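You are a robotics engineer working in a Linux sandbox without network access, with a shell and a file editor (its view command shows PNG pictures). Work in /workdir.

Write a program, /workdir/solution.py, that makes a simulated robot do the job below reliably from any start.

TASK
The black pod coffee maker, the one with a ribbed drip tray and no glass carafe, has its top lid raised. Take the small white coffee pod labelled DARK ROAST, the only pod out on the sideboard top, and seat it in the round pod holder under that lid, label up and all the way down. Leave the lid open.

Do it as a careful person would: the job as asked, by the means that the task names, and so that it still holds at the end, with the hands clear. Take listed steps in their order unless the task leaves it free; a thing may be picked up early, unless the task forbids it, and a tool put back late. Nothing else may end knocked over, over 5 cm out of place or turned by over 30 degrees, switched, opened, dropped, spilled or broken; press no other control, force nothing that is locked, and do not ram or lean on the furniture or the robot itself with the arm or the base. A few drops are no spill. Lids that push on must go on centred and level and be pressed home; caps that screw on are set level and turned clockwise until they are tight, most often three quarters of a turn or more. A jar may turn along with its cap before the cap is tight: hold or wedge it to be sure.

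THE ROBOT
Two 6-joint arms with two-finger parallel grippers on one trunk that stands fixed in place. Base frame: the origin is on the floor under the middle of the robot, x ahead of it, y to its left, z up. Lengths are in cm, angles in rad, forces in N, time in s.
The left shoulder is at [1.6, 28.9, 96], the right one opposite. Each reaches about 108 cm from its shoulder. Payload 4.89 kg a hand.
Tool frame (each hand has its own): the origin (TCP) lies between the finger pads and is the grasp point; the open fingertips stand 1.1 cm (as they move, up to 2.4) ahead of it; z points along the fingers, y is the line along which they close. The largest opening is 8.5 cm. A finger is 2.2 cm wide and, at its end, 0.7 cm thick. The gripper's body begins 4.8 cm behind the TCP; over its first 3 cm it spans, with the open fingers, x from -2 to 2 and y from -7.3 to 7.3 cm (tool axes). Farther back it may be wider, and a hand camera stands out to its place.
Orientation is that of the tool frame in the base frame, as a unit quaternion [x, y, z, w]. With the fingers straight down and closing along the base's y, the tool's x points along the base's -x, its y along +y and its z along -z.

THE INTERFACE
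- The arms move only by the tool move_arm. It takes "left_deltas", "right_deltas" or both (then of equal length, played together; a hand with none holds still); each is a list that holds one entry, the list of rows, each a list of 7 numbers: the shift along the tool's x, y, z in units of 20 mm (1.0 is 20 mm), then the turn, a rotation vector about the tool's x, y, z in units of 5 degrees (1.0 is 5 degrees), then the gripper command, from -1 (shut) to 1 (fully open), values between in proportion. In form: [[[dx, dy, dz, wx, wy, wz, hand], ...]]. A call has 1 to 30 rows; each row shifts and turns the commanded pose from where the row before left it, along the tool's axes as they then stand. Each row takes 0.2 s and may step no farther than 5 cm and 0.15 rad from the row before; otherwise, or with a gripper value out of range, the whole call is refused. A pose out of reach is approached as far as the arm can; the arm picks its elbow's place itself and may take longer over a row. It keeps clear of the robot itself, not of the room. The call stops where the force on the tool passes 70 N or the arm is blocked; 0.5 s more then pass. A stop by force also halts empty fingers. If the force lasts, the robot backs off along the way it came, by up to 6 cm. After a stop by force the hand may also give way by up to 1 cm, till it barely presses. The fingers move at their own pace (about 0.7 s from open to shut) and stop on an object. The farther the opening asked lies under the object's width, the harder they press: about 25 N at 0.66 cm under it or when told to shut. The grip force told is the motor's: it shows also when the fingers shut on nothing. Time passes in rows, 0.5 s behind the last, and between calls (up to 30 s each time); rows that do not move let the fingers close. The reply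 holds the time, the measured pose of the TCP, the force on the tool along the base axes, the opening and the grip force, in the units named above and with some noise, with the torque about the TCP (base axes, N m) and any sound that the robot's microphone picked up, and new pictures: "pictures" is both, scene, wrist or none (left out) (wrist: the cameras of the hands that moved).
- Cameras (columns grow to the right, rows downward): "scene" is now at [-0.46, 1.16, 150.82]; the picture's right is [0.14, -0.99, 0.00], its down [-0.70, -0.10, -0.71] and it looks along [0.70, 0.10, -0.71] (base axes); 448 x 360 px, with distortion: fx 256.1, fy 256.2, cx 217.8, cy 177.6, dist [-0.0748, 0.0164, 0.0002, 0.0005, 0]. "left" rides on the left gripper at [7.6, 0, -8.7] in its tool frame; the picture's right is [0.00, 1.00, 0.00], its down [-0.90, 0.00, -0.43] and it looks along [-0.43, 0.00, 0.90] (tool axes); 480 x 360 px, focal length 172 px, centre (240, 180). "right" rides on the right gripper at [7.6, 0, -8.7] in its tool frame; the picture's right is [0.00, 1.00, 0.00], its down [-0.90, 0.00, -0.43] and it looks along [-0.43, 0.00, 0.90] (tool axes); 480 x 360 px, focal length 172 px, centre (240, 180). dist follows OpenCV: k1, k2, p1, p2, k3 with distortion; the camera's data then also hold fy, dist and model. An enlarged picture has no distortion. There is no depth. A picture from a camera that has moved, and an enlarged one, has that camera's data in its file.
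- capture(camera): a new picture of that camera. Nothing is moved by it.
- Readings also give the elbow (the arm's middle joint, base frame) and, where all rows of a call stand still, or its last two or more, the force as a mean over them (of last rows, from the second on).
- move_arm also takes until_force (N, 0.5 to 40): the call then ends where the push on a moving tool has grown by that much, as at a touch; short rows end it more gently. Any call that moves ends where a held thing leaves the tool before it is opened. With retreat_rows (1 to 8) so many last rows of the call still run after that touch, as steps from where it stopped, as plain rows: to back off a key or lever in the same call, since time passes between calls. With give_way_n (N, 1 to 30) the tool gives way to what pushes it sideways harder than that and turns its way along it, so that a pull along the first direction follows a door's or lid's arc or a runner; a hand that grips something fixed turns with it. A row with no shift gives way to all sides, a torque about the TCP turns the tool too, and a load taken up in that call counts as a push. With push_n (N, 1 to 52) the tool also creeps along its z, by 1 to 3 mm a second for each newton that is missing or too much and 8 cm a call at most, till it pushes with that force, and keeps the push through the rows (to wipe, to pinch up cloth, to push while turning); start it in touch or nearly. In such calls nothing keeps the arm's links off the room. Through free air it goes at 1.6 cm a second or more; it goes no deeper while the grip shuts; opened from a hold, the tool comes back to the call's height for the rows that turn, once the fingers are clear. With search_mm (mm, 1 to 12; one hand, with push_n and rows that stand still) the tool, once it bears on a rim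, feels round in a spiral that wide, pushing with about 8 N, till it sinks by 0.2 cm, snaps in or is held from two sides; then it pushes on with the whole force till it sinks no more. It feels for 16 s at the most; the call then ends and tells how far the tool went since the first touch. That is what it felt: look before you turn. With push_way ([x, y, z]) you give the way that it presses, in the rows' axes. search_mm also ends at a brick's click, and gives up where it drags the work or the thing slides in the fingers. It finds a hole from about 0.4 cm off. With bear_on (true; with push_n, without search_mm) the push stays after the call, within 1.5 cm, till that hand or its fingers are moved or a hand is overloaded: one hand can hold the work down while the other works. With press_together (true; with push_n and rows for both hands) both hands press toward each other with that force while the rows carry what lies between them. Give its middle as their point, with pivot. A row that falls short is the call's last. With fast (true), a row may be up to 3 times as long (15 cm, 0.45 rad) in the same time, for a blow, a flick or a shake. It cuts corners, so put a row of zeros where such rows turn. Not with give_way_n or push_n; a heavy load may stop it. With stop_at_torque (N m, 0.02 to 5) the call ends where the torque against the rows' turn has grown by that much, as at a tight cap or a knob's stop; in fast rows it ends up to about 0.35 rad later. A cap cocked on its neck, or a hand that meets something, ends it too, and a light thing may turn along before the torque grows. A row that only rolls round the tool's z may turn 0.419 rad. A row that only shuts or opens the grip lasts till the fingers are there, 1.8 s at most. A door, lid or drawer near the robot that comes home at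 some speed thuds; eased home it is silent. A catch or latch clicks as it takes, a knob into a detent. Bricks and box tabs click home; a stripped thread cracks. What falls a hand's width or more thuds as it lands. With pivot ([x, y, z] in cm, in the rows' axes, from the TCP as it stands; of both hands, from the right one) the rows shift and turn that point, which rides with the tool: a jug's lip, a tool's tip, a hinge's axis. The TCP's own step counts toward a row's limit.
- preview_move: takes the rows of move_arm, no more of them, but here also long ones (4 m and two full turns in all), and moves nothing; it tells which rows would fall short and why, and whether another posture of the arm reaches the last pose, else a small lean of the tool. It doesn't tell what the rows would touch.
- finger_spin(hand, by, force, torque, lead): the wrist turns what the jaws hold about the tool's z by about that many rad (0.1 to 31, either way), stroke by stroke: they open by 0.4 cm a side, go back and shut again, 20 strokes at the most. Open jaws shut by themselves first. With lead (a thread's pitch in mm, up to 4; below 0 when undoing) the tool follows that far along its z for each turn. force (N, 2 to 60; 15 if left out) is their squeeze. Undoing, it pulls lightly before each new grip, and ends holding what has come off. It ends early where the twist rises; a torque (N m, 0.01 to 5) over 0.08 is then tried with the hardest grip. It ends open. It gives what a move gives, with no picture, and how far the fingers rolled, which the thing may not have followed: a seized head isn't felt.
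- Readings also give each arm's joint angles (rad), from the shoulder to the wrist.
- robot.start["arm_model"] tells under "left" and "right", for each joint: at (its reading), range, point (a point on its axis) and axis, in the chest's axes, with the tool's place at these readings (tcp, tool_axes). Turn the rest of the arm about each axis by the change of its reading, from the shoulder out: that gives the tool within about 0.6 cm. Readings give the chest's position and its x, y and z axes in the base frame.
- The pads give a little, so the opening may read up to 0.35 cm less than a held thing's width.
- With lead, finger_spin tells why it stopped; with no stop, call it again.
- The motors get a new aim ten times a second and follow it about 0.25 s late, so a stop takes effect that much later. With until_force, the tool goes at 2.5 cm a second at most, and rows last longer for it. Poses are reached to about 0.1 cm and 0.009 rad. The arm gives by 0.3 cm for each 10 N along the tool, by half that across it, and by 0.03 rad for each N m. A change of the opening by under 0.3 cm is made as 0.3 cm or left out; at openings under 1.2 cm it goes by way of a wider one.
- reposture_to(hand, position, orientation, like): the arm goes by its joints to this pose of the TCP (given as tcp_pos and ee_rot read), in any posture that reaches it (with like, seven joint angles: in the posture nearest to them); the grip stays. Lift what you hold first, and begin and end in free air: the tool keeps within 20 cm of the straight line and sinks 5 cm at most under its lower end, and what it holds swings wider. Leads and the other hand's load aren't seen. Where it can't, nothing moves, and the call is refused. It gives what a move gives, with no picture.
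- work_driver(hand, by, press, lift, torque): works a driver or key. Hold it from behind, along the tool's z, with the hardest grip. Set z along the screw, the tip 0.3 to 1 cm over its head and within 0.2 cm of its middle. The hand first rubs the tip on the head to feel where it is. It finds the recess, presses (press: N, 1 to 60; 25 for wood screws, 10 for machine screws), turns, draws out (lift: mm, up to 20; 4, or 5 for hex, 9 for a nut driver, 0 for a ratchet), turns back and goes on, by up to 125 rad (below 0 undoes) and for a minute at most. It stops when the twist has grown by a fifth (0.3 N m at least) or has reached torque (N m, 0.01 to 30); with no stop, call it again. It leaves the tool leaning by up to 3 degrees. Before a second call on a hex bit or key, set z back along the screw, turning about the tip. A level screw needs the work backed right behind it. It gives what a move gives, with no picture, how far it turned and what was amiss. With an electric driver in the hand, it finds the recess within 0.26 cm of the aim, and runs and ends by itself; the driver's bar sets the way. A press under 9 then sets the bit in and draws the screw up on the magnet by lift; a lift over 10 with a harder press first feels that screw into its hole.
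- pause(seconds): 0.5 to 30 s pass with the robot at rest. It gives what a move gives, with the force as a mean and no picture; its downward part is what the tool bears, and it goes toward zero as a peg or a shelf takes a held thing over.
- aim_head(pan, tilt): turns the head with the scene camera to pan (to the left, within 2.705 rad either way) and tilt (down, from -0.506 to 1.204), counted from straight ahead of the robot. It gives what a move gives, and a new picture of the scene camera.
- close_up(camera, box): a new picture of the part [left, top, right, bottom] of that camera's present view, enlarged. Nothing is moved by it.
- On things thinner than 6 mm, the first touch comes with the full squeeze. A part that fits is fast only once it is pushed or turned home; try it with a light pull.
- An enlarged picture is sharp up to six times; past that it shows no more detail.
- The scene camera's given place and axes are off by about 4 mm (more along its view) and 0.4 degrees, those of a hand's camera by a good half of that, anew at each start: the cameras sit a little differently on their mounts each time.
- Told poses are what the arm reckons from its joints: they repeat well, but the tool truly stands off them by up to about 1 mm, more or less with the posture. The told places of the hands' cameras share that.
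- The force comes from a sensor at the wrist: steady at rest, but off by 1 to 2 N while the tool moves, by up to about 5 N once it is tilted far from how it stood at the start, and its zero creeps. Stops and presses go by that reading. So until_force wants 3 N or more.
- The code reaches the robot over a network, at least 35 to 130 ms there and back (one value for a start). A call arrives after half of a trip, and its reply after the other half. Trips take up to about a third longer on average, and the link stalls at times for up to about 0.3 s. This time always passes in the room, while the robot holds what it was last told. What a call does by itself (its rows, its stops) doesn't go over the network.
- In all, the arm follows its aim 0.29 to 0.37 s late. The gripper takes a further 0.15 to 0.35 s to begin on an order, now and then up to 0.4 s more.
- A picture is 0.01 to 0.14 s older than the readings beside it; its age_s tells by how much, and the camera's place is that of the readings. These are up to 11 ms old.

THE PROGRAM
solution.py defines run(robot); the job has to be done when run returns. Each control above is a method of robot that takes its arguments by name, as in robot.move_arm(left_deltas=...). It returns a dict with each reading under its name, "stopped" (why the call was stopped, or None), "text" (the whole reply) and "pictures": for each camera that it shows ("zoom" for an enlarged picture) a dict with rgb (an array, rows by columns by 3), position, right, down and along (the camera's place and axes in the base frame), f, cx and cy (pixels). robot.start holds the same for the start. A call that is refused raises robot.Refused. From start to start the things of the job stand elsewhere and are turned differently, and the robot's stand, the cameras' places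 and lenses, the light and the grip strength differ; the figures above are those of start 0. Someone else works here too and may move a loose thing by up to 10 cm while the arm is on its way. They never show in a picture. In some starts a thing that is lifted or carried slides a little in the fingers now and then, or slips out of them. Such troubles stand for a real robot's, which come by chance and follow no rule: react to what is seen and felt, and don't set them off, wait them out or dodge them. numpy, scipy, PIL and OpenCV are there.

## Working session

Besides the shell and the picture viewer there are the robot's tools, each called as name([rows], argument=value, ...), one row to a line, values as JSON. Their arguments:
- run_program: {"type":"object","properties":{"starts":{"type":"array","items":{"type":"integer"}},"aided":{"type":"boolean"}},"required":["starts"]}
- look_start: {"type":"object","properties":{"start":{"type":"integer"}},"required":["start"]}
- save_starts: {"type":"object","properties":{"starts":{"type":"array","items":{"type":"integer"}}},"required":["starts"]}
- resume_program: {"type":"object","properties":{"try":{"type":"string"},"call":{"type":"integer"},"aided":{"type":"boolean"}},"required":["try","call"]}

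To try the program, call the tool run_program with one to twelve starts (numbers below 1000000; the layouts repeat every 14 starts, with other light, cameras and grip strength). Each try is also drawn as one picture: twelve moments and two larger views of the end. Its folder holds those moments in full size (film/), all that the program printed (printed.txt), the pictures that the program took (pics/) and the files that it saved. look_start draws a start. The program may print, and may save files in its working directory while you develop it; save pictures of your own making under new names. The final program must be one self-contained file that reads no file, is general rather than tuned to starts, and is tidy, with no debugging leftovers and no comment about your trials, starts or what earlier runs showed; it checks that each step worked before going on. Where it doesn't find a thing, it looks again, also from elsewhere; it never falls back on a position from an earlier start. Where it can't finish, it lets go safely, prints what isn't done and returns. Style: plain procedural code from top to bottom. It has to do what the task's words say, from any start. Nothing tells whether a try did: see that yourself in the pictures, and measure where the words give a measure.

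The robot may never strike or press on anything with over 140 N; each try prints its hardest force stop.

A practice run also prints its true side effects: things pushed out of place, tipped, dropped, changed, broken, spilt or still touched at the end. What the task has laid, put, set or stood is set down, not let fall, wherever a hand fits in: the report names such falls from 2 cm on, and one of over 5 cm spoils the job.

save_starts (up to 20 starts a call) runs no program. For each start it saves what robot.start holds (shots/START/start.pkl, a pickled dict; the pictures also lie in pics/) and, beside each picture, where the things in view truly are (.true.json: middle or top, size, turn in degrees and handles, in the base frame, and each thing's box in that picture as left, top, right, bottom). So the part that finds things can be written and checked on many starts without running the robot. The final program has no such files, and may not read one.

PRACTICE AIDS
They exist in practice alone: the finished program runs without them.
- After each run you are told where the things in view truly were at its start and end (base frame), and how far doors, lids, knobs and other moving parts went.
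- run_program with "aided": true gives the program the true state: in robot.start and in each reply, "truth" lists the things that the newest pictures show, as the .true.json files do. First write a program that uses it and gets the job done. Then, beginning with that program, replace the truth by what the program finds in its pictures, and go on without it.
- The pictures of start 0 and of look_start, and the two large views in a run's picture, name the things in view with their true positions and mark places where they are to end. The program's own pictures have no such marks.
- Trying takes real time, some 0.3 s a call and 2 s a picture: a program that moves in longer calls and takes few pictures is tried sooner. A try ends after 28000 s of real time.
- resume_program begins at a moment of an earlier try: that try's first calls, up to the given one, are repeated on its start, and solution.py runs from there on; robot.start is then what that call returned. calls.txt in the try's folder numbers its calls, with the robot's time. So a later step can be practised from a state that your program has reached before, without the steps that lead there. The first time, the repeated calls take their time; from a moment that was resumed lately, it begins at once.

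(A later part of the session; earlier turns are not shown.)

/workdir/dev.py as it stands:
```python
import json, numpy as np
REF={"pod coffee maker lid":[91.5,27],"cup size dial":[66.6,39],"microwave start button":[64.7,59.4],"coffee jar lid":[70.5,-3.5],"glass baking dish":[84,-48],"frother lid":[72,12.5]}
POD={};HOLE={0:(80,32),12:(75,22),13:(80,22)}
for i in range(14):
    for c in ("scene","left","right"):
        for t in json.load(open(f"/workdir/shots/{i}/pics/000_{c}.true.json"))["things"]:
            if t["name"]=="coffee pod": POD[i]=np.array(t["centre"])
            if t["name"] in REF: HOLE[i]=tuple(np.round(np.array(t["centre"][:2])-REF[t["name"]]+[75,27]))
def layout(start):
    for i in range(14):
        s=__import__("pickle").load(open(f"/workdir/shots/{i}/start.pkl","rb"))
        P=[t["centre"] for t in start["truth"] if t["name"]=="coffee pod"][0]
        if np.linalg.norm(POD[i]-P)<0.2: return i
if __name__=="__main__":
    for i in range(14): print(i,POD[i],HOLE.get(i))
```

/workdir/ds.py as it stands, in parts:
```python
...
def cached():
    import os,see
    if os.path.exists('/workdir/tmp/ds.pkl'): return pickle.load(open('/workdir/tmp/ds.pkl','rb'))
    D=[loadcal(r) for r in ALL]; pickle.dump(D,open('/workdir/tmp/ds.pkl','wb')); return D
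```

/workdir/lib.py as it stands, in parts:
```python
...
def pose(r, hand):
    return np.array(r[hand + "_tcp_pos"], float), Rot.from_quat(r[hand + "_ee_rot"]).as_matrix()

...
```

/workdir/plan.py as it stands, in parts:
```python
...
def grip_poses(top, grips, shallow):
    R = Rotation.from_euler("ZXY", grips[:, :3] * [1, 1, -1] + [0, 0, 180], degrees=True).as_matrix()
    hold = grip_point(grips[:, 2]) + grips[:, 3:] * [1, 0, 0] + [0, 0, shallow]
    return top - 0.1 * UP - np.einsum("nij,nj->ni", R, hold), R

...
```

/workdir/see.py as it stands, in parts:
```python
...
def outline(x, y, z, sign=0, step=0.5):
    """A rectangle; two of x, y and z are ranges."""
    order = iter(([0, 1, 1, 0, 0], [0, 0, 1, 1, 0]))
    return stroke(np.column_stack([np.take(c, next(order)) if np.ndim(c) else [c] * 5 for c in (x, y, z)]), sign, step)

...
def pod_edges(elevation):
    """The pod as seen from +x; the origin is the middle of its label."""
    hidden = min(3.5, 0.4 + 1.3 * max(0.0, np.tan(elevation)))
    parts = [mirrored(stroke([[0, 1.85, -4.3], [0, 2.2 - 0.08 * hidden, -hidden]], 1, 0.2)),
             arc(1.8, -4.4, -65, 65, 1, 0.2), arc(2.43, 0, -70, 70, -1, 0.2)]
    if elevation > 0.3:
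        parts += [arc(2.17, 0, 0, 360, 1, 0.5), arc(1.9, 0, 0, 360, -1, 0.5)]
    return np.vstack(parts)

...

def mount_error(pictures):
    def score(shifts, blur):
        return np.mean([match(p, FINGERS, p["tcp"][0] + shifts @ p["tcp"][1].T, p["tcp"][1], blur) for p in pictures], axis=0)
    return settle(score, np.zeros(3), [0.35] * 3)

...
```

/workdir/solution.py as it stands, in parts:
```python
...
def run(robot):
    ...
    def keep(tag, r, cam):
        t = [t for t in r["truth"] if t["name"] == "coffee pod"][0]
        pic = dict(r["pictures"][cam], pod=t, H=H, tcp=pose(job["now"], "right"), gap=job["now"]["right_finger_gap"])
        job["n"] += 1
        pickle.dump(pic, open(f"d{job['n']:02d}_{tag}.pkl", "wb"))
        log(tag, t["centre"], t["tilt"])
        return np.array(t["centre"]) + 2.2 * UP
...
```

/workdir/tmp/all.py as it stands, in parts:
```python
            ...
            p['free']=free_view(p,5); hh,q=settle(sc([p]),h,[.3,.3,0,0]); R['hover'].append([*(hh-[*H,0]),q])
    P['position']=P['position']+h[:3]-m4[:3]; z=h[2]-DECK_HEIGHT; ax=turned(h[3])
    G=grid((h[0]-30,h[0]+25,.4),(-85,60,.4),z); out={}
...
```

View /workdir/tmp/a.png

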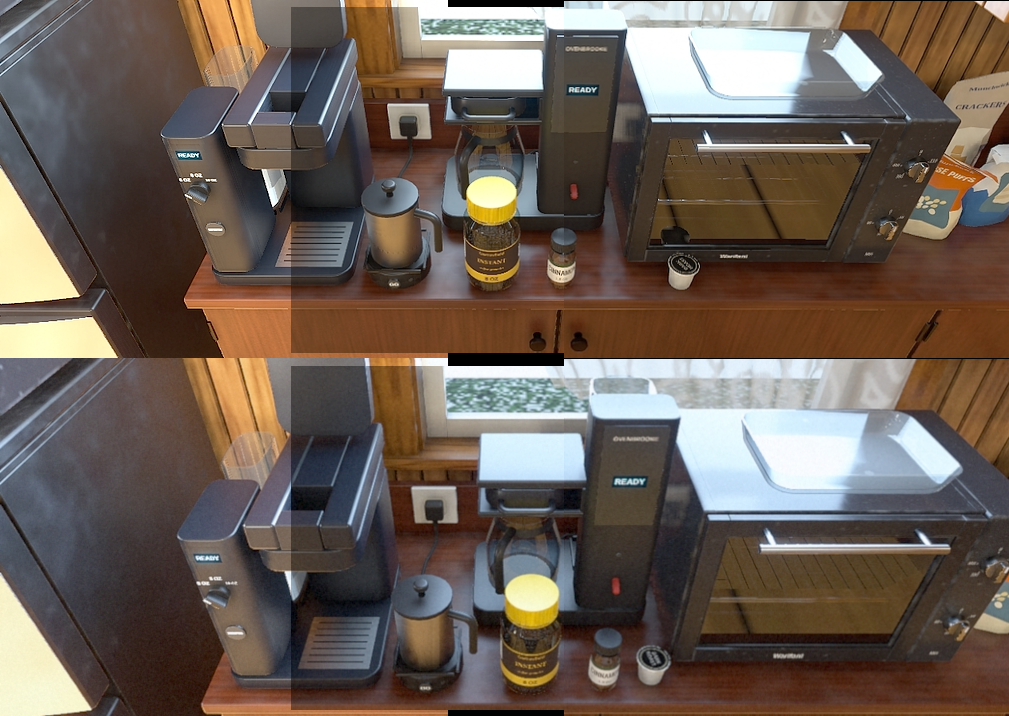

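```bash
cd /workdir && cp solution.py tmp/collector.py && cat > final.py <<'EOF'
"""Seats the coffee pod, label up, in the holder of the open pod coffee maker.

Things are found by fitting models of their edges to the pictures: roughly with the head camera, then exactly with
the camera of the right hand, which does the work. The hand has to lean far back to fit under the raised lid, so the
pod is gripped with that lean. A pod that stands too close to its neighbours for this is first brought forward.

Lengths are in cm and angles in degrees. A pose is a pair of a position and a matrix of axes.
"""
import cv2
import numpy as np
from scipy.spatial.transform import Rotation

UP = np.array([0.0, 0.0, 1.0])
OPEN = 8.5                                  # widest gap of the fingers
HOLDING = 4.4                               # least gap with the pod between the fingers
CAMERA = np.array([7.6, 0.0, -8.7])         # in the tool frame
SHOULDER = np.array([6.0, -42.0, 96.0])     # where the right arm's plane turns
UPPER_ARM, FOREARM, WRIST_SIDE, WRIST_BACK, HAND_LENGTH = 42.5, 39.2, 12.7, 10.0, 24.2
PARKED = {"left": np.array([30.0, 45.0, 120.0]), "right": np.array([28.0, -48.0, 120.0])}
HEAD_POSES = [(0.0, 0.72), (-0.15, 0.78), (0.15, 0.66), (-0.35, 0.72), (0.35, 0.72)]    # pan and tilt, in rad

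POD_RADIUS, POD_HEIGHT = 2.5, 4.4
DECK_HEIGHT = 31.4                          # of the holder's rim over the machine's foot
SEAT_HEADING, SEAT_LEAN = 45.0, 57.0        # the fingers go into two corners of the square holder
SHARP, SOFT = 0.8, 2.0                      # blur of the edges, in pixels
MOST_STEPS = 16


class Setback(Exception):
    """A step did not work, and can be tried again."""


class Unfinished(Exception):
    """The job cannot be finished."""


# ---------------------------------------------------------------- geometry and search

def unit(v):
    return v / np.linalg.norm(v, axis=-1, keepdims=True)


def turned(yaw):
    return Rotation.from_rotvec(np.multiply.outer(yaw, UP), degrees=True).as_matrix()


def tipped(slopes):
    """Upright directions, tipped by these slopes along x and y."""
    return unit(np.column_stack([slopes, np.ones(len(slopes))]))


def tool_axes(heading, lean, roll=0.0):
    """Fingers that point down, swung by lean toward the heading and rolled sideways."""
    angles = np.stack(np.broadcast_arrays(heading, roll, 180.0 - lean), axis=-1)
    return Rotation.from_euler("ZXY", angles, degrees=True).as_matrix()


def grid(*ranges):
    """All combinations of values; each range is (first, last, step) or a single value."""
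    values = [np.arange(r[0], r[1] + r[2] / 2, r[2]) if np.ndim(r) else r for r in ranges]
    return np.stack(np.meshgrid(*values), axis=-1).reshape(-1, len(ranges))


def refine(score, start, spread, rounds, count):
    """Climbs a score by sampling ever closer around the best trials. Gives the best trial and its score."""
    random = np.random.default_rng(0)
    best = mean = np.array(start, float)
    spread = np.array(spread, float)
    for _ in range(rounds):
        trials = np.vstack([best, mean + spread * random.standard_normal((count, len(mean)))])
        scores = score(trials)
        elite = trials[np.argsort(-scores)[:count // 10]]
        best, mean, spread = elite[0], elite.mean(axis=0), 0.3 * spread + 0.7 * elite.std(axis=0)
    return best, scores.max()


def settle(score, start, spread):
    """Refines a rough place on soft edges, then on sharp ones."""
    rough, _ = refine(lambda trials: score(trials, SOFT), start, spread, 6, 250)
    return refine(lambda trials: score(trials, SHARP), rough, 0.3 * np.array(spread), 7, 200)


def search(score, places, spread, candidates=5):
    """The best of many places and its score; the best few that lie apart are each refined."""
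    if len(places) == 0:
        return None, -np.inf
    scores = np.concatenate([score(places[i:i + 3000], SOFT) for i in range(0, len(places), 3000)])
    found = []
    for _ in range(candidates):
        best = places[np.argmax(scores)]
        found.append(settle(score, best, spread))
        scores[np.linalg.norm(places - best, axis=1) < 3] = -np.inf
    return max(found, key=lambda result: result[1])


# ---------------------------------------------------------------- what the things look like

def stroke(corners, sign=0, step=0.5):
    """Edge samples (point, tangent, sign) along a polyline. Sign 1: its left is the brighter; 0: either side."""
    corners = np.array(corners, float)
    samples = []
    for a, b in zip(corners, corners[1:]):
        n = max(1, round(np.linalg.norm(b - a) / step))
        samples += [[*(a + (b - a) * (i + 0.5) / n), *unit(b - a), sign] for i in range(n)]
    return np.array(samples)


def arc(radius, z, first, last, sign=0, step=0.5):
    a = np.radians(np.linspace(first, last, 2 + int(np.radians(last - first) * radius / step)))
    return stroke(np.column_stack([radius * np.cos(a), radius * np.sin(a), np.full(len(a), z)]), sign, np.inf)


def outline(x, y, z, sign=0, step=0.5):
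    """A rectangle; two of x, y and z are ranges."""
    order = iter(([0, 1, 1, 0, 0], [0, 0, 1, 1, 0]))
    return stroke(np.column_stack([np.take(c, next(order)) if np.ndim(c) else [c] * 5 for c in (x, y, z)]), sign, step)


def mirrored(*parts):
    edges = np.vstack(parts)
    return np.vstack([edges, edges * [1, -1, 1, 1, -1, 1, -1]])


def box(x, y, z):
    return np.mean([x, y, z], axis=1), np.ptp([x, y, z], axis=1) / 2


def cylinder(radius, low, high):
    return (low + high) / 2 * UP, np.array([radius, (high - low) / 2])


def pod_edges(elevation):
    """The pod as seen from +x; the origin is the middle of its label."""
    hidden = min(3.5, 0.4 + 1.3 * max(0.0, np.tan(elevation)))
    parts = [mirrored(stroke([[0, 1.85, -4.3], [0, 2.2 - 0.08 * hidden, -hidden]], 1, 0.2)),
             arc(1.8, -POD_HEIGHT, -65, 65, 1, 0.2), arc(2.43, 0, -70, 70, -1, 0.2)]
    if elevation > 0.3:
        parts += [arc(2.17, 0, 0, 360, 1), arc(1.9, 0, 0, 360, -1)]
    return np.vstack(parts)


LABEL = np.vstack([arc(2.17, 0, 0, 360, 1, 0.3), arc(1.9, 0, 0, 360, -1, 0.3), arc(2.43, 0, -70, 70, -1, 0.3)])

FINGERS = mirrored(outline(1.1, (4.38, 4.94), (-2.6, 1.0), 0, 0.15),
                   stroke([[1.1, 4.2, 1.0], [-1.0, 4.2, 1.0], [-1.0, 4.2, -2.6]], 0, 0.3))

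# The pod machine, about the middle of its holder's rim, x toward its back: from afar, from close by, and its bulk.
MACHINE = np.vstack([
    outline((-2.75, 2.75), (-2.75, 2.75), -0.1, -1, 0.8),
    mirrored(stroke([[13, 2.75, 0], [-5.7, 2.75, 0], [-5.7, 2.75, -4.1]], 0, 1.8),
             stroke([[13, 6.6, -0.1], [-5.6, 6.6, -0.1], [-5.6, 0, -0.1]], 0, 2)),
    outline((-5.5, 5.5), (-5.5, 5.5), -28.8, 1, 1.2),                                           # drip tray
    *[stroke([[1.4 * i, -4.7, -28.8], [1.4 * i, 4.7, -28.8]], 0, 2.5) for i in range(-3, 4)],   # its ribs
    outline(-7, (10.35, 13.65), (-5.25, -3.75), 0, 1.0)])                                       # display
DECK = np.vstack([
    stroke([[2.7, -2.4, -0.2], [2.7, 2.4, -0.2]], -1, 0.15), stroke([[-2.9, 2.4, 0], [-2.9, -2.4, 0]], -1, 0.15),
    stroke([[2.4, 2.7, -0.35], [-2.4, 2.7, -0.35]], -1, 0.3), stroke([[-2.4, -3.05, 0], [2.4, -3.05, 0]], -1, 0.3),
    stroke([[13, 3, 0], [-5.4, 3, 0]], 1, 0.6), stroke([[-5, -6.5, -0.1], [13, -6.5, -0.1]], -1, 0.8),
    stroke([[3, -2.75, 0], [13, -2.75, 0]]), stroke([[-3, -2.75, 0], [-5.4, -2.75, 0]], 0, 0.3),
    stroke([[13, 6.6, -0.1], [-5.8, 6.6, -0.1], [-5.8, -6, -0.1]], 0, 0.8)])
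MACHINE_BULK = [box((-5.8, 21), (-6.8, 16), (-DECK_HEIGHT, 0)), box((-9.3, 0), (7, 16), (-DECK_HEIGHT, 0)),
                box((-8, 21), (-8, 16), (-DECK_HEIGHT, -28)), box((13, 20), (-7, 7), (0, 24))]

# The sideboard, about a point of its front edge.
FRONT_EDGE = np.vstack([stroke([[0.1, 20, -0.4], [0.1, -20, -0.4]], 1, 1),
                        stroke([[0.3, 20, -2.3], [0.3, -20, -2.3]], 0, 2)])
SIDEBOARD = box((-0.2, 45), (-200, 200), (-100, 0))

# What the hand has to steer round: edges, the least score that counts as seen, and bulk. The origin lies on the
# sideboard, at the front left corner or, for a jar, in the middle.
NEIGHBOURS = {
    "toaster oven": (np.vstack([
        stroke([[0.2, -0.5, 2.1], [0.2, -36, 2.1]], 1, 1.5), outline(0.1, (-20, -16.5), (3.0, 3.9), -1, 0.45),
        stroke([[0.9, -3.8, 27], [0.9, -3.8, 5.4], [0.9, -33.6, 5.4], [0.9, -33.6, 27]], 0, 2),
        stroke([[1.1, -0.15, 2.5], [1.1, -0.15, 30]], 1, 1.5), stroke([[20, 0, 30.9], [1, 0, 30.9]], 1, 2),
        stroke([[-4.3, -4.5, 28.7], [-4.3, -32, 28.7]], 1, 2.5), stroke([[0.2, -1, 30.4], [0.2, -36, 30.4]], 1, 3)]),
        0.47, [box((0, 33), (-44.5, 0), (0, 31.5)), box((-4.5, 0), (-32.2, -4.2), (28.2, 29.6)),
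               box((-2, 0), (-44, -36), (6, 30)), box((3, 33), (-44, 0), (31, 36))]),
    "drip coffee maker": (np.vstack([
        stroke([[0.1, 14, 3.5], [0.1, 1, 3.5]], 1, 1), stroke([[0, 14, 0.3], [0, 1, 0.3]], -1, 1.5),
        stroke([[1.4, -0.3, 6], [1.4, -0.3, 38]], -1, 2), stroke([[1, 10, 39.6], [1, 2, 39.6]], 1, 1),
        stroke([[0.5, 9.5, 21.9], [0.5, 1.5, 21.9]], 1, 1), outline(0.5, (3.05, 7.85), (28.85, 30.75), 0, 1),
        outline(-1, (5, 6), (9, 12), -1, 0.4)]),
        0.45, [box((-0.2, 19.5), (-0.2, 29), (0, 40)), box((-1.3, 0.5), (4.8, 6.2), (8.5, 12.5))]),
    "spice jar": (np.vstack([
        arc(2.0, 10, 0, 360, 1, 0.7), mirrored(stroke([[0, 2.2, 1.8], [0, 2.2, 5]], 1)),
        arc(2.2, 1.6, -70, 70, 1, 0.4), arc(2.2, 5.3, -70, 70, -1, 0.4)]),
        0.68, [cylinder(2.2, 0, 10.1)]),
    "coffee jar": (np.vstack([
        arc(3.85, 18.1, 90, 270, 1, 1), arc(3.85, 14.6, -70, 70, 1, 1),
        mirrored(stroke([[0, 3.75, 15.3], [0, 3.75, 17.9]], 1)),
        arc(4.5, 2.6, -80, 80, 1, 0.8), arc(4.5, 4.4, -80, 80, -1, 0.8), arc(4.5, 9.7, -80, 80, 0, 0.8)]),
        0.52, [cylinder(4.5, 0, 18.1)])}


# ---------------------------------------------------------------- fitting edges to pictures

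def camera_axes(picture):
    return np.column_stack([picture["right"], picture["down"], picture["along"]])


def edge_map(rgb, blur):
    """For each pixel: the direction in which it gets brighter, and the lie of its edges whatever their sign."""
    rgb = rgb.astype(np.float32)
    level = cv2.GaussianBlur(0.5 * rgb.min(axis=2) + 0.5 * rgb.mean(axis=2), (0, 0), blur)
    gain = blur / 8 / (cv2.GaussianBlur(level, (0, 0), 6) + 12)
    gx, gy = (gain * cv2.Sobel(level, cv2.CV_32F, *order) for order in ((1, 0), (0, 1)))
    size = np.sqrt(gx ** 2 + gy ** 2 + 0.08 ** 2)
    gx, gy = gx / size, gy / size
    return np.dstack([gx, gy, cv2.GaussianBlur(np.dstack([gx ** 2 - gy ** 2, 2 * gx * gy]), (0, 0), blur)])


def stitched(tiles):
    """Joins the edges of enlarged parts of one view."""
    f = tiles[0]["f"]
    corners = np.array([np.subtract(corner, (tile["cx"], tile["cy"])) * f / tile["f"]
                        for tile in tiles for corner in ((0, 0), tile["rgb"].shape[1::-1])])
    centre, (width, height) = -corners.min(axis=0), np.ptp(corners, axis=0).astype(int).tolist()
    edges = {blur: np.zeros((height, width, 4), np.float32) for blur in (SHARP, SOFT)}
    for tile in tiles:
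        scale = f / tile["f"]
        warp = np.column_stack([scale * np.eye(2), centre - scale * np.array([tile["cx"], tile["cy"]])])
        for blur, joined in edges.items():
            cv2.warpAffine(edge_map(tile["rgb"], blur), warp, (width, height), joined, borderMode=cv2.BORDER_TRANSPARENT)
    return dict(tiles[0], edges=edges, cx=centre[0], cy=centre[1])


def match(view, edges, origins, axes, blur):
    """How well a view agrees with a model, for each place of the model: about 0 for not at all, 1 at best."""
    camera = camera_axes(view)
    turn = (np.swapaxes(axes, -1, -2) @ camera).astype(np.float32)
    edges = edges.astype(np.float32)
    points = ((origins - view["position"]) @ camera).astype(np.float32)[:, None] + edges[:, :3] @ turn
    depth = np.maximum(points[..., 2], 0.1)
    x, y = points[..., 0] / depth, points[..., 1] / depth
    tx, ty, tz = np.moveaxis(edges[:, 3:6] @ turn, -1, 0)
    nx, ny = ty - y * tz, x * tz - tx
    length = np.hypot(nx, ny) + 1e-6
    nx, ny = nx / length, ny / length
    f, cx, cy = (float(view[key]) for key in ("f", "cx", "cy"))
    seen = cv2.remap(view["edges"][blur], f * x + cx - 0.5, f * y + cy - 0.5, cv2.INTER_LINEAR)
    signed = edges[:, 6] * (nx * seen[..., 0] + ny * seen[..., 1])
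    either = (nx ** 2 - ny ** 2) * seen[..., 2] + 2 * nx * ny * seen[..., 3]
    return np.where(edges[:, 6] == 0, either, signed).mean(axis=1)


def facing(view, origins, axis):
    """Axes for a round thing, with x toward the camera."""
    y = unit(np.cross(axis, view["position"] - origins))
    return np.stack([np.cross(y, axis), y, np.broadcast_to(axis, y.shape)], axis=-1)


def placed_score(views, edges, axes):
    """Scores places (x, y, z) of a model with known axes or, without axes, of an upright round one."""
    return lambda places, blur: np.mean([
        match(view, edges, places, facing(view, places, UP) if axes is None else axes, blur) for view in views], axis=0)


def turned_score(views, edges):
    """Scores places (x, y, z, yaw) of a model."""
    return lambda places, blur: np.mean([
        match(view, edges, places[:, :3], turned(places[:, 3]), blur) for view in views], axis=0)


def pod_score(views, edges=None):
    """Scores places of the pod's label: (x, y, z) for an upright pod, or with two slopes for one that may be tipped."""
    def in_view(view, places, blur):
        tops, axis = places[:, :3], tipped(places[:, 3:]) if places.shape[1] > 3 else UP
        model = pod_edges(np.arcsin(unit(view["position"] - tops.mean(axis=0))[2])) if edges is None else edges
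        return match(view, model, tops, facing(view, tops, axis), blur)
    return lambda places, blur: np.mean([in_view(view, places, blur) for view in views], axis=0)


def neighbour_score(views, name, axes):
    return placed_score(views, NEIGHBOURS[name][0], None if name.endswith("jar") else axes)


def favouring(score, expected, weights):
    """Lowers a score with the distance from the expected place."""
    return lambda places, blur: score(places, blur) - (places - expected) ** 2 @ weights


# ---------------------------------------------------------------- the arm's bulk and the room around it

def chain(a, b, count, radius):
    return np.column_stack([np.linspace(a, b, count), np.full(count, radius)])


def hoop(reach, z, count, radius):
    a = np.linspace(0, 2 * np.pi, count, endpoint=False)
    return np.column_stack([reach * np.cos(a), reach * np.sin(a), np.full(count, z), np.full(count, radius)])


def finger_spheres(gap):
    """Spheres (x, y, z, radius) in the tool frame that fill the fingers and their links."""
    side, tip = gap / 2, 2.4 - 1.3 * (gap / OPEN) ** 2.6
    parts = [chain([x, side + 0.35, tip - 0.3], [x, side + 0.35, tip - 3.5], 6, 0.4) for x in (-0.8, 0, 0.8)]
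    parts.append(chain([0, side + 0.65, tip - 1.2], [0, side + 0.65, tip - 4.2], 5, 0.8))
    for x in (-1, 1):
        parts.append(chain([0.7 * x, side + 0.7, tip - 4.9], [0.7 * x, side + 2.4, tip - 5.0], 3, 0.8))
        parts.append(chain([0.7 * x, side + 2.4, tip - 5.0], [0.7 * x, 5.2 + 0.3 * side, -8.4], 6, 0.85))
        parts.append(chain([1.3 * x, side + 0.7, tip - 4.9], [1.3 * x, 1.3, -8.0], 6, 0.75))
    finger = np.vstack(parts)
    return np.vstack([finger, finger * [1, -1, 1, 1], chain([0, -2.6, -8.6], [0, 2.6, -8.6], 3, 2.2)])


def hand_spheres(gap):
    body = [hoop(4.5, -8.4, 20, 0.7), hoop(3.5, -9.9, 12, 1.7), chain([0, 0, -12.2], [0, 0, -21.0], 4, 5.2)]
    camera = [[x, y, z, 0.8] for x, z in ((8.15, -8.45), (8.7, -9.6), (7.55, -10.15), (7.0, -9.0)) for y in (-0.6, 0.6)]
    return np.vstack([finger_spheres(gap), *body, chain([4.5, 0, -12.0], [6.5, 0, -11.0], 2, 0.9), camera])


def loaded_spheres(grip):
    """The hand with the pod in it."""
    pod = np.vstack([hoop(2.2, -0.2, 12, 0.3), hoop(1.6, -4.1, 12, 0.3)])
    pod[:, :3] = grip["hold"] + pod[:, :3] @ grip["pose"][1]
    return np.vstack([hand_spheres(2 * POD_RADIUS), pod])


def arm_points(p, axes):
    """Points along the right arm's links for tool poses, and whether each pose is well within its joints' ranges."""
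    z = axes[..., 2]
    wrist = p - HAND_LENGTH * z
    offset = wrist - SHOULDER
    swing = np.arctan2(offset[:, 1], offset[:, 0])
    swing -= np.arcsin(np.minimum(1, WRIST_SIDE / np.hypot(offset[:, 0], offset[:, 1])))
    out = np.column_stack([np.cos(swing), np.sin(swing), np.zeros(len(p))])
    side = np.cross(UP, out)
    ahead = unit(np.cross(z, side))
    knuckle = wrist - WRIST_BACK * ahead
    cuff = knuckle - WRIST_SIDE * side
    span = np.linalg.norm(cuff - SHOULDER, axis=1)
    bend = np.arccos(np.clip((span ** 2 - UPPER_ARM ** 2 - FOREARM ** 2) / (2 * UPPER_ARM * FOREARM), -1, 1))
    rise = np.arctan2(cuff[:, 2] - SHOULDER[2], np.sum((cuff - SHOULDER) * out, axis=1))
    rise += np.arctan2(FOREARM * np.sin(bend), UPPER_ARM + FOREARM * np.cos(bend))
    elbow = SHOULDER + UPPER_ARM * (np.cos(rise)[:, None] * out + np.sin(rise)[:, None] * UP)
    pitch = np.pi / 2 - rise + bend + np.arctan2(ahead[:, 2], np.sum(ahead * out, axis=1))
    roll = np.arccos(np.clip(-np.sum(axes[..., 0] * ahead, axis=1), -1, 1))
    within = (bend > 0.2) & (bend < 2.65) & (pitch < 4.65) & (roll < 2.9) & (np.abs(np.sum(z * side, axis=1)) < 0.9)
    links = [(wrist + 3 * z, wrist - 3 * z, 3), (wrist, knuckle - 3 * ahead, 5),
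             (knuckle, cuff - 3 * side, 6), (cuff, elbow, 10)]
    return np.concatenate([np.linspace(a, b, count, axis=1) for a, b, count in links], axis=1), within


def distance(points, solids):
    """From each point to the nearest solid: a box (three half sizes) or an upright cylinder (two)."""
    nearest = np.full(points.shape[:-1], np.inf)
    for centre, axes, half in solids:
        q = np.abs((points - centre) @ axes)
        if len(half) == 2:
            q = np.stack([np.hypot(q[..., 0], q[..., 1]), q[..., 2]], axis=-1)
        q = q - half
        nearest = np.minimum(nearest, np.linalg.norm(np.maximum(q, 0), axis=-1) + np.minimum(q.max(axis=-1), 0))
    return nearest


def clearance(p, axes, spheres, solids):
    """The room left around hand and arm at each pose."""
    hand = p[:, None] + spheres[:, :3] @ axes.transpose(0, 2, 1)
    arm, within = arm_points(p, axes)
    room = np.minimum((distance(hand, solids) - spheres[:, 3]).min(axis=1), distance(arm, solids).min(axis=1) - 5.0)
    return np.where(within, room, -np.inf)


def sight(eyes, targets, solids):
    """By how much the lines of sight miss all solids."""
    return distance(np.linspace(*np.broadcast_arrays(eyes, targets), 25), solids).min(axis=0)


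def place_of(job, name):
    return job["holder"] + job["offsets"][name]


def obstacles(job, with_pod=False):
    """The solids of all that was found. The sideboard beyond the things that are known counts as crowded."""
    def at(origin, parts):
        return [(origin + job["axes"] @ centre, job["axes"], half) for centre, half in parts]

    edge = place_of(job, "edge")
    solids = [solid for name, (_, _, bulk) in NEIGHBOURS.items() if name in job["offsets"]
              for solid in at(place_of(job, name), bulk)]
    sides = [centre[1] + way * half[-2] - edge[1] for centre, _, half in solids for way in (-1, 1)]
    sides += [job["pod"][1] - edge[1] + reach for reach in (-12, 12)]
    solids += at(edge, [SIDEBOARD, box((1, 45), (-200, min(sides)), (0, 25)), box((1, 45), (max(sides), 200), (0, 25))])
    solids += at(job["holder"], MACHINE_BULK)
    return solids + at(job["pod"], [cylinder(POD_RADIUS, -POD_HEIGHT, 0)] if with_pod else [])


# ---------------------------------------------------------------- planning

def between(a, b, step):
    """Poses along the straight way from a to b."""
    turn = Rotation.from_matrix(a[1].T @ b[1]).as_rotvec()
    count = 2 + int(max(np.linalg.norm(b[0] - a[0]), 32 * np.linalg.norm(turn)) / step)
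    share = np.linspace(0, 1, count)[:, None]
    return a[0] + share * (b[0] - a[0]), a[1] @ Rotation.from_rotvec(share * turn).as_matrix()


def backed(pose, by):
    return pose[0] - by * pose[1][:, 2], pose[1]


def raised(pose, by):
    return pose[0] + by * UP, pose[1]


def route(start, goal, spheres, solids):
    """The shortest free way that leaves the start, crosses over and comes in to the goal, as three poses."""
    def room(a, b, step):
        return clearance(*between(a, b, step), spheres, solids)

    def exits(end):
        least = min(room(end, end, 1.0)[0], 1.5) - 0.15
        vias = [(end[0] + [-back, 0, up], end[1]) for back in (0, 4, 9, 16) for up in (0, 3, 7, 12, 20, 28)]
        vias += [backed(end, by) for by in (5, 10, 16)]
        rooms = [room(end, via, 0.8) for via in vias]
        return [(via, along[-1]) for via, along in zip(vias, rooms) if along.min() >= least]

    def length(pair):
        corners = [start[0], pair[0][0][0], pair[1][0][0], goal[0]]
        return np.linalg.norm(np.diff(corners, axis=0), axis=1).sum()

    arrivals = exits(goal)
    pairs = sorted(((a, b) for a in exits(start) for b in arrivals), key=length)
    for margin in (2.0, 1.2, 0.6, 0.2):
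        for (a, room_a), (b, room_b) in pairs:
            if min(room_a, room_b) >= margin and all(room(a, b, step).min() >= margin for step in (4.0, 1.0)):
                return [a, b, goal]
    raise Setback("there is no free way for the arm")


def grip_poses(tops, grips, shallow):
    """Tool poses that hold the pod by its rim, for grips (heading, lean, roll, shift across the fingers).

    The rim lies high on the pads, so that the pod can slide some way before it would drop.
    """
    lean = np.radians(grips[:, 1])
    holds = np.column_stack([grips[:, 3] - 0.9 * np.sin(lean), 0 * lean, 1.9 + shallow - 2.2 * np.cos(lean)])
    axes = tool_axes(*grips[:, :3].T)
    return tops - 0.1 * UP - np.einsum("nij,nj->ni", axes, holds), axes


def best_grip(job, low, high, gap, shallow):
    """The grip within these bounds with the most room on the way in, and unlike those that were blocked."""
    solids, spheres = obstacles(job), hand_spheres(gap)

    def room(grips, backs):
        p, axes = grip_poses(job["pod"], grips, shallow)
        return np.min([clearance(p - back * axes[..., 2], axes, spheres, solids) for back in backs], axis=0)

    def merit(grips, backs=(0, 2, 5)):
        grips = np.clip(grips, low, high)
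        repeats = sum(np.exp(-np.sum((grips - blocked) ** 2, axis=1) / 200) for blocked in job["blocked"])
        return np.minimum(room(grips, backs), 1.5) - np.abs(grips) @ [0.002, 0, 0.015, 0.3] - repeats

    grips = np.random.default_rng(0).uniform(low, high, (1500, 4))
    tried = [refine(merit, grip, np.subtract(high, low) / 14, 4, 40) for grip in grips[np.argsort(-merit(grips, [0]))[:4]]]
    best = np.clip(max(tried, key=lambda result: result[1])[0], low, high)[None]
    (p,), (axes,) = grip_poses(job["pod"], best, shallow)
    return {"angles": best[0], "pose": (p, axes), "hold": (job["pod"] - p) @ axes, "gap": gap,
            "room": room(best, range(7))[0], "seats": best[0, 1] == SEAT_LEAN}


def choose_grip(job):
    """The grip that can seat the pod where there is room for it, else a steeper one that only brings it forward."""
    grip = best_grip(job, [-45, SEAT_LEAN, 0, 0], [45, SEAT_LEAN, 0, 0], 6.4, 0.0)
    if grip["room"] < 0.6:
        grip = best_grip(job, [-110, 0, -14, -0.5], [80, 50, 14, 0.7], 5.8, 0.6)
    if grip["room"] < 0.05:
        raise Setback("there is no room for the fingers around the pod")
    return grip


def choose_lookout(job):
    """A pose close to the pod from which the hand's camera has a free, steep view of it."""
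    solids = obstacles(job)
    heading, lean, back = grid((-45, 45, 15), (15, 45, 5), (8, 16, 2)).T
    axes = tool_axes(heading, lean)
    p = job["pod"] - back[:, None] * axes[..., 2]
    merit = np.minimum(sight(p + axes @ CAMERA, job["pod"] - 2 * UP, solids[:]), 2.2)
    merit += 2 * np.minimum(clearance(p, axes, hand_spheres(OPEN), solids), 2.0)
    best = np.argmax(merit - 0.002 * np.abs(heading) - 0.01 * lean - 0.03 * back)
    return p[best], axes[best]


def choose_spot(job):
    """The nearest place on the sideboard where the held pod can be stood and then gripped for seating."""
    grip, solids = job["grip"], obstacles(job)
    edge = place_of(job, "edge")
    along = (job["pod"] - edge) @ job["axes"][:, 1]
    tops = edge + grid((3, 6, 0.5), (along - 30, along + 30, 1), POD_HEIGHT) @ job["axes"].T
    axes = np.repeat(grip["pose"][1][None], len(tops), axis=0)
    seating = grip_poses(tops, np.tile([0, SEAT_LEAN, 0, 0], (len(tops), 1)), 0.0)
    room = np.min([clearance(tops - axes @ grip["hold"], axes, hand_spheres(grip["gap"]), solids),
                   clearance(*seating, hand_spheres(6.4), solids), distance(tops, solids) - POD_RADIUS], axis=0)
    best = np.argmax(np.minimum(room, 1.4) - 0.02 * np.linalg.norm(tops - job["pod"], axis=1))
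    return tops[best] if room[best] > 0.5 else job["pod"]


# ---------------------------------------------------------------- moving and looking

def tool_pose(job, hand="right"):
    return np.array(job["now"][hand + "_tcp_pos"], float), Rotation.from_quat(job["now"][hand + "_ee_rot"]).as_matrix()


def move(job, goal, step=4.4, hand="right", **options):
    """Moves straight to a pose, with the fingers' gap as it was last set. Tells whether nothing stopped the move."""
    p, axes = between(tool_pose(job, hand), goal, step)
    shifts = np.einsum("nij,ni->nj", axes[:-1], np.diff(p, axis=0)) / 2
    turns = Rotation.from_matrix(axes[:-1].transpose(0, 2, 1) @ axes[1:]).as_rotvec(degrees=True) / 5
    rows = [[*row, 2 * job["gap"] / OPEN - 1] for row in np.hstack([shifts, turns]).tolist() + [[0] * 6]]
    for first in range(0, len(rows), 30):
        job["now"] = job["robot"].move_arm(**{hand + "_deltas": [rows[first:first + 30]]}, **options)
        if job["now"]["stopped"]:
            return False
    return True


def set_gap(job, gap):
    if gap != job["gap"]:
        job["gap"] = gap
        job["now"] = job["robot"].move_arm(right_deltas=[[[0] * 6 + [2 * gap / OPEN - 1]]])


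def check_hold(job):
    """Notices a pod that has left the fingers; it is then looked for under the hand."""
    if job["grip"] and job["now"]["right_finger_gap"] < HOLDING:
        p, axes = tool_pose(job)
        job["pod"][:2] = (p + axes @ job["grip"]["hold"])[:2]
        job["grip"] = None
        raise Setback("the pod slipped out of the fingers")


def travel(job, goal):
    """Takes the hand to a pose around all obstacles: slowly, and feeling its way, where it is tight."""
    spheres = loaded_spheres(job["grip"]) if job["grip"] else hand_spheres(job["gap"])
    solids = obstacles(job, with_pod=not job["grip"])
    here = tool_pose(job)
    for pose in route(here, goal, spheres, solids):
        if np.allclose(pose[0], here[0]) and np.allclose(pose[1], here[1]):
            continue
        room = clearance(*between(here, pose, 1.0), spheres, solids).min()
        arrived = move(job, pose, until_force=8) if room < 1.2 else move(job, pose, 2.2 if room < 3 else 4.4)
        check_hold(job)
        if not arrived:
            stop = tool_pose(job)
            move(job, (stop[0] + 2 * unit(here[0] - stop[0] + 0.01 * UP), stop[1]), until_force=8)
            raise Setback("the arm was stopped on its way")
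        here = pose
    if np.linalg.norm(tool_pose(job)[0] - goal[0]) > 1.0:
        raise Setback("the arm did not reach its goal")


def park(job):
    travel(job, (PARKED["right"], tool_axes(0, 0)))


def head_view(job, pan, tilt):
    """An enlarged strip across the head camera's view."""
    scene = job["robot"].aim_head(pan=pan, tilt=tilt)["pictures"]["scene"]
    tiles = []
    for across in (-0.44, 0, 0.44):
        corners = np.tile([scene["cx"], scene["cy"]], 2) + scene["f"] * np.array([across - 0.35, -0.28, across + 0.35, 0.28])
        tiles.append(job["robot"].close_up(camera="scene", box=corners.astype(int).tolist())["pictures"]["zoom"])
    return stitched(tiles)


def hand_view(job):
    """The edges in a picture of the right hand's camera: all of them, and those that the fingers do not cover."""
    view = dict(job["robot"].capture(camera="right")["pictures"]["right"], tool=tool_pose(job))
    p, axes = view["tool"]
    view["position"] = view["position"] - axes @ job["mount_error"]
    spheres = finger_spheres(job["now"]["right_finger_gap"])
    free = np.ones(view["rgb"].shape[:2] + (1,), np.float32)
    for (x, y, z), radius in zip((p + spheres[:, :3] @ axes.T - view["position"]) @ camera_axes(view), spheres[:, 3]):
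        scale = view["f"] / z
        cv2.circle(free, (round(view["cx"] + scale * x), round(view["cy"] + scale * y)), round(scale * radius), 0, -1)
    view["all_edges"] = {blur: edge_map(view["rgb"], blur) for blur in (SHARP, SOFT)}
    view["edges"] = {blur: edges * free for blur, edges in view["all_edges"].items()}
    return view


def calibrate(job, views):
    """Corrects the hand camera's place, for these views and later ones, by where it sees the open fingers."""
    def score(shifts, blur):
        return np.mean([match(dict(view, edges=view["all_edges"]), FINGERS, view["tool"][0] + shifts @ view["tool"][1].T,
                              view["tool"][1], blur) for view in views], axis=0)

    error, fit = settle(score, np.zeros(3), [0.35] * 3)
    if fit > 0.25:
        job["mount_error"] = job["mount_error"] + error
        for view in views:
            view["position"] = view["position"] - view["tool"][1] @ error


# ---------------------------------------------------------------- finding the things

def scan(job, pan, tilt):
    """Looks with the head. Gives the machine's place (x, y, z, yaw) and the offsets from it of all else that is seen."""
    views = [head_view(job, pan, tilt)]
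    within_reach = grid((50, 100, 0.7), (-40, 60, 0.7), (85, 117, 4))
    rough, _ = search(placed_score(views, MACHINE, np.eye(3)), within_reach, [0.8, 0.6, 0.8])
    machine, fit = settle(turned_score(views, MACHINE), [*rough, 0], [0.5, 0.3, 0.5, 3])
    if fit < 0.42:
        return None, {}
    holder, axes = machine[:3], turned(machine[3])
    in_front = holder + grid((-35, -8, 0.2), (-60, 0, 10), -DECK_HEIGHT) @ axes.T
    on_top = holder + grid((-30, 25, 0.4), (-110, 30, 0.4), -DECK_HEIGHT) @ axes.T
    wanted = [("edge", placed_score(views, FRONT_EDGE, axes), in_front, 0.2),
              ("pod", pod_score(views), on_top + POD_HEIGHT * UP, 0.45)]
    wanted += [(name, neighbour_score(views, name, axes), on_top, least) for name, (_, least, _) in NEIGHBOURS.items()]
    offsets = {}
    for name, score, places, least in wanted:
        place, fit = search(score, places, [0.3, 0.3, 0])
        if fit > least:
            offsets[name] = place - holder
    return machine, offsets


def seating_axes(job):
    return job["axes"] @ tool_axes(SEAT_HEADING, SEAT_LEAN)


def holder_views(job, heights):
    """Views of the holder from these heights over it."""
    axes = seating_axes(job)
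    views = []
    for height in heights:
        travel(job, (job["holder"] + height * UP - 0.64 * (height - 6.2) * unit(axes[:, 2] * [1, 1, 0]), axes))
        set_gap(job, OPEN)
        views.append(hand_view(job))
    return views


def measure_holder(job, yaw):
    """Measures the holder with the hand's camera, and goes closer only once it is seen. Tells whether it was."""
    views = holder_views(job, [14])
    calibrate(job, views)
    around = [*job["holder"], yaw] + grid((-2.5, 2.5, 0.25), (-2.5, 2.5, 0.25), (-2, 2, 0.5), 0)
    place, fit = search(turned_score(views, DECK), around, [0.2, 0.2, 0.3, 1], 3)
    if fit < 0.5:
        return False
    job["holder"], job["axes"] = place[:3], turned(place[3])
    views += holder_views(job, [8.5])
    calibrate(job, views)
    place, fit = settle(turned_score(views, DECK), place, [0.3, 0.3, 0.3, 1])
    job["holder"], job["axes"] = place[:3], turned(place[3])
    return fit > 0.56


def find_holder(job):
    """Finds the holder, the sideboard's edge, the pod's neighbours and, if it shows, the pod."""
    for pan, tilt in HEAD_POSES:
        machine, offsets = scan(job, pan, tilt)
        job["offsets"].update(offsets)
        missing = [name for name in NEIGHBOURS if name not in job["offsets"]]
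        if machine is None or "edge" not in job["offsets"] or (missing and (pan, tilt) in HEAD_POSES[:2]):
            continue
        job["holder"], job["axes"] = machine[:3], turned(machine[3])
        job["pod"] = first_guess(job)
        if measure_holder(job, machine[3]):
            job["pod"] = first_guess(job)
            return
        park(job)
    raise Unfinished("the pod holder was not found")


def first_guess(job):
    """Where the head saw the pod, or else a place by the sideboard's edge from which to begin looking."""
    return place_of(job, "pod") if "pod" in job["offsets"] else place_of(job, "edge") + [3, 0, POD_HEIGHT]


def spot_pod(job, views):
    """The label's place, if these views show the pod standing near where it is thought to be."""
    solids = obstacles(job)
    places = job["pod"] + grid((-12, 12, 0.25), (-12, 12, 0.25), 0)
    places = places[(places - place_of(job, "edge")) @ job["axes"][:, 0] > -0.5]
    places = places[np.max([sight(view["position"], places, solids) for view in views], axis=0) > 1.0]
    top, fit = search(pod_score(views), places, [0.2, 0.2, 0])
    return top if fit > 0.46 else None


def survey(job):
    """Looks over the sideboard around the pod's likely place. Measures the neighbours; tells whether the pod is seen."""
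    edge = place_of(job, "edge")
    edge = edge + job["axes"][:, 1] * ((job["pod"] - edge) @ job["axes"][:, 1])
    views = []
    for side in (8, -8):
        travel(job, (edge + job["axes"] @ [-6.5, side, 20], job["axes"] @ tool_axes(0, 45)))
        set_gap(job, OPEN)
        views.append(hand_view(job))
    known = [(name, neighbour_score(views, name, job["axes"]), place_of(job, name))
             for name in NEIGHBOURS if name in job["offsets"]]
    for name, score, place in known + [("edge", placed_score(views, FRONT_EDGE, job["axes"]), edge)]:
        place, _ = settle(favouring(score, place, [0.05, 0.05, 0]), place, [0.4, 0.4, 0])
        job["offsets"][name] = place - job["holder"]
    top = spot_pod(job, views)
    if top is not None:
        job["pod"] = top
    return top is not None


def find_pod(job):
    """Finds the pod where it was last seen, else with the head, else by going along the sideboard."""
    if survey(job):
        return
    park(job)
    for pan, tilt in HEAD_POSES:
        _, offsets = scan(job, pan, tilt)
        if "pod" in offsets:
            job["pod"] = job["holder"] + offsets["pod"]
            if survey(job):
                return
            park(job)
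    for y in np.arange(job["holder"][1] - 25, SHOULDER[1] - 30, -20):
        job["pod"] = np.array([place_of(job, "edge")[0] + 8, y, job["pod"][2]])
        if survey(job):
            return
    raise Unfinished("no pod was found standing on the sideboard")


def measure_pod(job):
    """Measures the pod from close by; goes on looking until it is seen where it was expected."""
    for _ in range(4):
        if not job["pod_seen"]:
            find_pod(job)
        travel(job, choose_lookout(job))
        top = spot_pod(job, [hand_view(job)])
        job["pod_seen"] = False
        if top is not None:
            shift, job["pod"] = np.linalg.norm(top - job["pod"]), top
            if shift < 1.5:
                return
    raise Setback("the pod could not be measured")


def pod_in_place(job):
    """Whether the pod still stands where it was measured, as far as the hand's camera can see that place."""
    view = hand_view(job)
    if sight(view["position"], job["pod"], obstacles(job)) < 2.0:
        return True
    top, fit = settle(pod_score([view]), job["pod"], [0.3, 0.3, 0])
    depth, side, _ = np.abs((top - job["pod"]) @ facing(view, job["pod"], UP))
    return fit > 0.36 and depth < 1.2 and side < 0.4


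# ---------------------------------------------------------------- handling the pod

def pick_up(job):
    measure_pod(job)
    grip = choose_grip(job)
    set_gap(job, grip["gap"])
    travel(job, backed(grip["pose"], 6))
    try:
        for back in (3, 0):
            if not pod_in_place(job):
                raise Setback("the pod is no longer where it was seen")
            if not move(job, backed(grip["pose"], back), until_force=6):
                job["blocked"].append(grip["angles"])
                raise Setback("the hand touched something on its way to the pod")
        if not pod_in_place(job):
            raise Setback("the pod is not between the fingers")
        set_gap(job, 0.0)
        if job["now"]["right_finger_gap"] < HOLDING:
            raise Setback("the fingers missed the pod's rim")
    except Setback:
        set_gap(job, grip["gap"])
        move(job, backed(grip["pose"], 6), until_force=8)
        raise
    job["grip"] = grip
    move(job, raised(grip["pose"], 2.2), until_force=8)
    check_hold(job)


def set_down(job):
    """Stands the held pod on a free place of the sideboard and draws the hand back."""
    grip, top = job["grip"], choose_spot(job)
    pose = (top - grip["pose"][1] @ grip["hold"], grip["pose"][1])
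    travel(job, raised(pose, 2.5))
    move(job, raised(pose, -0.3), until_force=4)
    check_hold(job)
    set_gap(job, grip["gap"])
    job.update(grip=None, pod=top, pod_seen=True)
    move(job, backed(tool_pose(job), 6), until_force=8)


def measure_hold(job):
    """The middle of the label and the axis of the held pod, which may have slid or tipped in the fingers."""
    p, axes = tool_pose(job)
    expected = np.array([*(p + axes @ job["grip"]["hold"]), 0, 0])
    score = favouring(pod_score([hand_view(job)]), expected, [0.1, 0.1, 0, 1, 1])
    around = expected + grid((-0.6, 0.6, 0.2), (-0.6, 0.6, 0.2), (-2.4, 0.6, 0.15), 0, 0)
    place, fit = search(score, around, [0.15, 0.15, 0.15, 0.05, 0.05], 1)
    return (place[:3], tipped(place[None, 3:])[0]) if fit > 0.4 else (None, None)


def insert(job):
    """Lowers the held pod into the holder, and lets go once it is in."""
    grip, axes = job["grip"], seating_axes(job)
    travel(job, (job["holder"] + 7 * UP - axes @ grip["hold"], axes))
    top, axis = measure_hold(job)
    if top is None:
        grip["seats"] = False
        raise Setback("the pod does not sit in the fingers as it should")
    p, axes = tool_pose(job)
    hover = (p + (job["holder"] - top + POD_HEIGHT / 2 * axis) * [1, 1, 0], axes)
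    move(job, hover, until_force=8)
    move(job, raised(hover, job["holder"][2] - top[2]), until_force=4)
    check_hold(job)
    if top[2] + tool_pose(job)[0][2] - p[2] > job["holder"][2] + 1.6:
        move(job, hover, until_force=8)
        grip["seats"] = not grip.get("caught")
        grip["caught"] = True
        raise Setback("the pod caught on the holder's rim")
    move(job, raised(tool_pose(job), 0.15))
    set_gap(job, 5.6)
    job["grip"], job["pod"][:2] = None, job["holder"][:2]
    move(job, raised(tool_pose(job), 4), 2.2)


def seated_label(job):
    """Where the pod's label shows in or over the holder, and by how many degrees it is tipped."""
    expected = np.array([*job["holder"], 0, 0])
    score = favouring(pod_score(holder_views(job, [8.5, 14]), LABEL), expected, [0.03, 0.03, 0, 0, 0])
    around = expected + grid((-1.6, 1.6, 0.2), (-1.6, 1.6, 0.2), (0, 4.4, 0.2), 0, 0)
    place, fit = search(score, around, [0.15, 0.15, 0.15, 0.05, 0.05], 3)
    return (place[:3], np.degrees(np.arctan(np.hypot(*place[3:])))) if fit > 0.42 else (None, None)


def press(job, top):
    """Presses lightly on the label with the tips of the shut fingers."""
    axes = seating_axes(job)
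    touch = (top - axes @ [1.1, 0, 2.4], axes)
    set_gap(job, 0.0)
    travel(job, raised(touch, 3))
    move(job, raised(touch, job["holder"][2] - top[2]), until_force=5)
    move(job, raised(touch, 3), 2.2)


def check_seat(job):
    """Whether the pod is in the holder, label up and all the way down. One that stands proud is pressed home."""
    for presses in range(3):
        top, tilt = seated_label(job)
        if top is None:
            return False
        if top[2] < job["holder"][2] + 0.8 and tilt < 9:
            return True
        if presses < 2:
            press(job, top)
    raise Unfinished("the pod is in the holder but does not go all the way down")


# ---------------------------------------------------------------- the job

def seat_pod(job):
    """Takes whichever step is due until the pod is seen seated."""
    for _ in range(MOST_STEPS):
        try:
            if job["grip"] is None:
                if np.linalg.norm((job["pod"] - job["holder"])[:2]) < 6 and check_seat(job):
                    return
                pick_up(job)
            elif job["grip"]["seats"]:
                insert(job)
            else:
                set_down(job)
        except Setback as setback:
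            print(f"Trying again: {setback}.")
    raise Unfinished("too many steps went wrong")


def withdraw(job):
    """Sets down a pod that is still held, and takes the hand away."""
    for _ in range(3):
        try:
            if job["grip"]:
                set_down(job)
            if job["holder"] is not None:
                park(job)
            return
        except (Setback, job["robot"].Refused) as setback:
            print(f"The hand is not yet clear: {setback}.")


def run(robot):
    job = {"robot": robot, "now": robot.start, "gap": OPEN, "mount_error": np.zeros(3),
           "holder": None, "axes": np.eye(3), "offsets": {},    # the machine, and the other things' offsets from it
           "pod": None, "pod_seen": False,                      # where its label is thought to be when it stands
           "grip": None, "blocked": []}
    try:
        for hand, place in PARKED.items():
            if not move(job, (place, tool_axes(0, 0)), hand=hand):
                raise Unfinished("the arms could not be taken out of the head camera's view")
        find_holder(job)
        seat_pod(job)
        print("The pod is seated in the holder, label up.")
    except (Setback, Unfinished, robot.Refused) as reason:
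        print(f"Not done: the pod is not seated, because {reason}.")
    withdraw(job)
EOF
wc final.py; python3 -c "import final"
```

```text
  899  5567 42381 final.py
```

```bash
cd /workdir && cat > tmp/f1.py <<'EOF'
import sys,time; sys.path.insert(0,'/workdir')
from ds import cached
import final as F, numpy as np, collections
from scipy.spatial.transform import Rotation
np.set_printoptions(precision=2,suppress=True,linewidth=250,sign=' ',floatmode='fixed')
REFPOS={"toaster oven":[71,-26,70],"drip coffee maker":[80.5,-23,70],"spice jar":[69,-15,70],"coffee jar":[70.5,-3.5,70],"edge":[64.5,-15,70]}
D=cached(); R=collections.defaultdict(list)
fits=[]
_s=F.search
def search(*a,**k):
    r=_s(*a,**k); fits.append(r[1]); return r
F.search=search
class Fake:
    def __init__(s,a): s.a=a; s.i=0
    def aim_head(s,**k): s.i=0; return {"pictures":{"scene":s.a[0]}}
    def close_up(s,**k): s.i+=1; return {"pictures":{"zoom":s.a[s.i]}}
for a in D:
    t0=time.time(); H=a[0]['H']; sh=H-[75,27,101.4]; fits.clear()
    job={"robot":Fake(a)}
    m,off=F.scan(job,0,0)
    R['machine'].append([*(m-[*H,0]),fits[0],time.time()-t0])
    for (k,o),q in zip(off.items(),fits[1:]):
        true=np.array(a[0]['pod']['centre'])+[0,0,2.2] if k=='pod' else sh+REFPOS[k]
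        R[k].append([*(H+o-true)[:2],q])
    if len(off)<6: print('missing',a[0]['name'],list(off),np.array(fits))
for k,v in R.items():
    v=np.array(v); print(f'{str(k):18s}',len(v),'mean',v.mean(0),'min',v.min(0),'max',v.max(0))
print(np.array(R['edge']).T)
EOF
python3 tmp/f1.py
```

```text
machine            17 mean [ 0.28  0.29 -0.20  0.20  0.63  1.71] min [-0.94 -0.45 -0.93 -0.31  0.58  1.63] max [ 1.34  1.45  0.54  1.02  0.68  1.86]
edge               17 mean [ 0.27  2.92  0.50] min [-0.25 -8.00  0.34] max [  1.17  11.37   0.57]
pod                17 mean [ 0.28 -0.25  0.62] min [-0.30 -0.57  0.56] max [ 1.04 -0.05  0.70]
toaster oven       17 mean [ 0.18 -0.24  0.65] min [-0.34 -0.45  0.59] max [ 0.98 -0.00  0.69]
drip coffee maker  17 mean [ 0.33 -0.22  0.65] min [-0.18 -0.45  0.60] max [ 1.00  0.03  0.69]
spice jar          17 mean [ 0.20 -0.19  0.90] min [-0.18 -0.33  0.88] max [ 0.83 -0.00  0.91]
coffee jar         17 mean [ 0.13 -0.15  0.73] min [-0.18 -0.29  0.70] max [ 0.62 -0.02  0.76]
[[-0.25  0.21  0.29  0.29 -0.06  0.06  0.67  0.66  0.49  0.05 -0.07  0.23  0.14  0.22  1.17  0.10  0.33]
 [ 3.40 10.98  2.76  1.50  3.58  1.34  1.46 -7.23  3.34  1.60  3.75  3.51  1.97  3.52 -8.00 10.69 11.37]
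 [ 0.55  0.55  0.50  0.51  0.57  0.49  0.42  0.51  0.49  0.51  0.54  0.53  0.54  0.44  0.34  0.48  0.51]]
```

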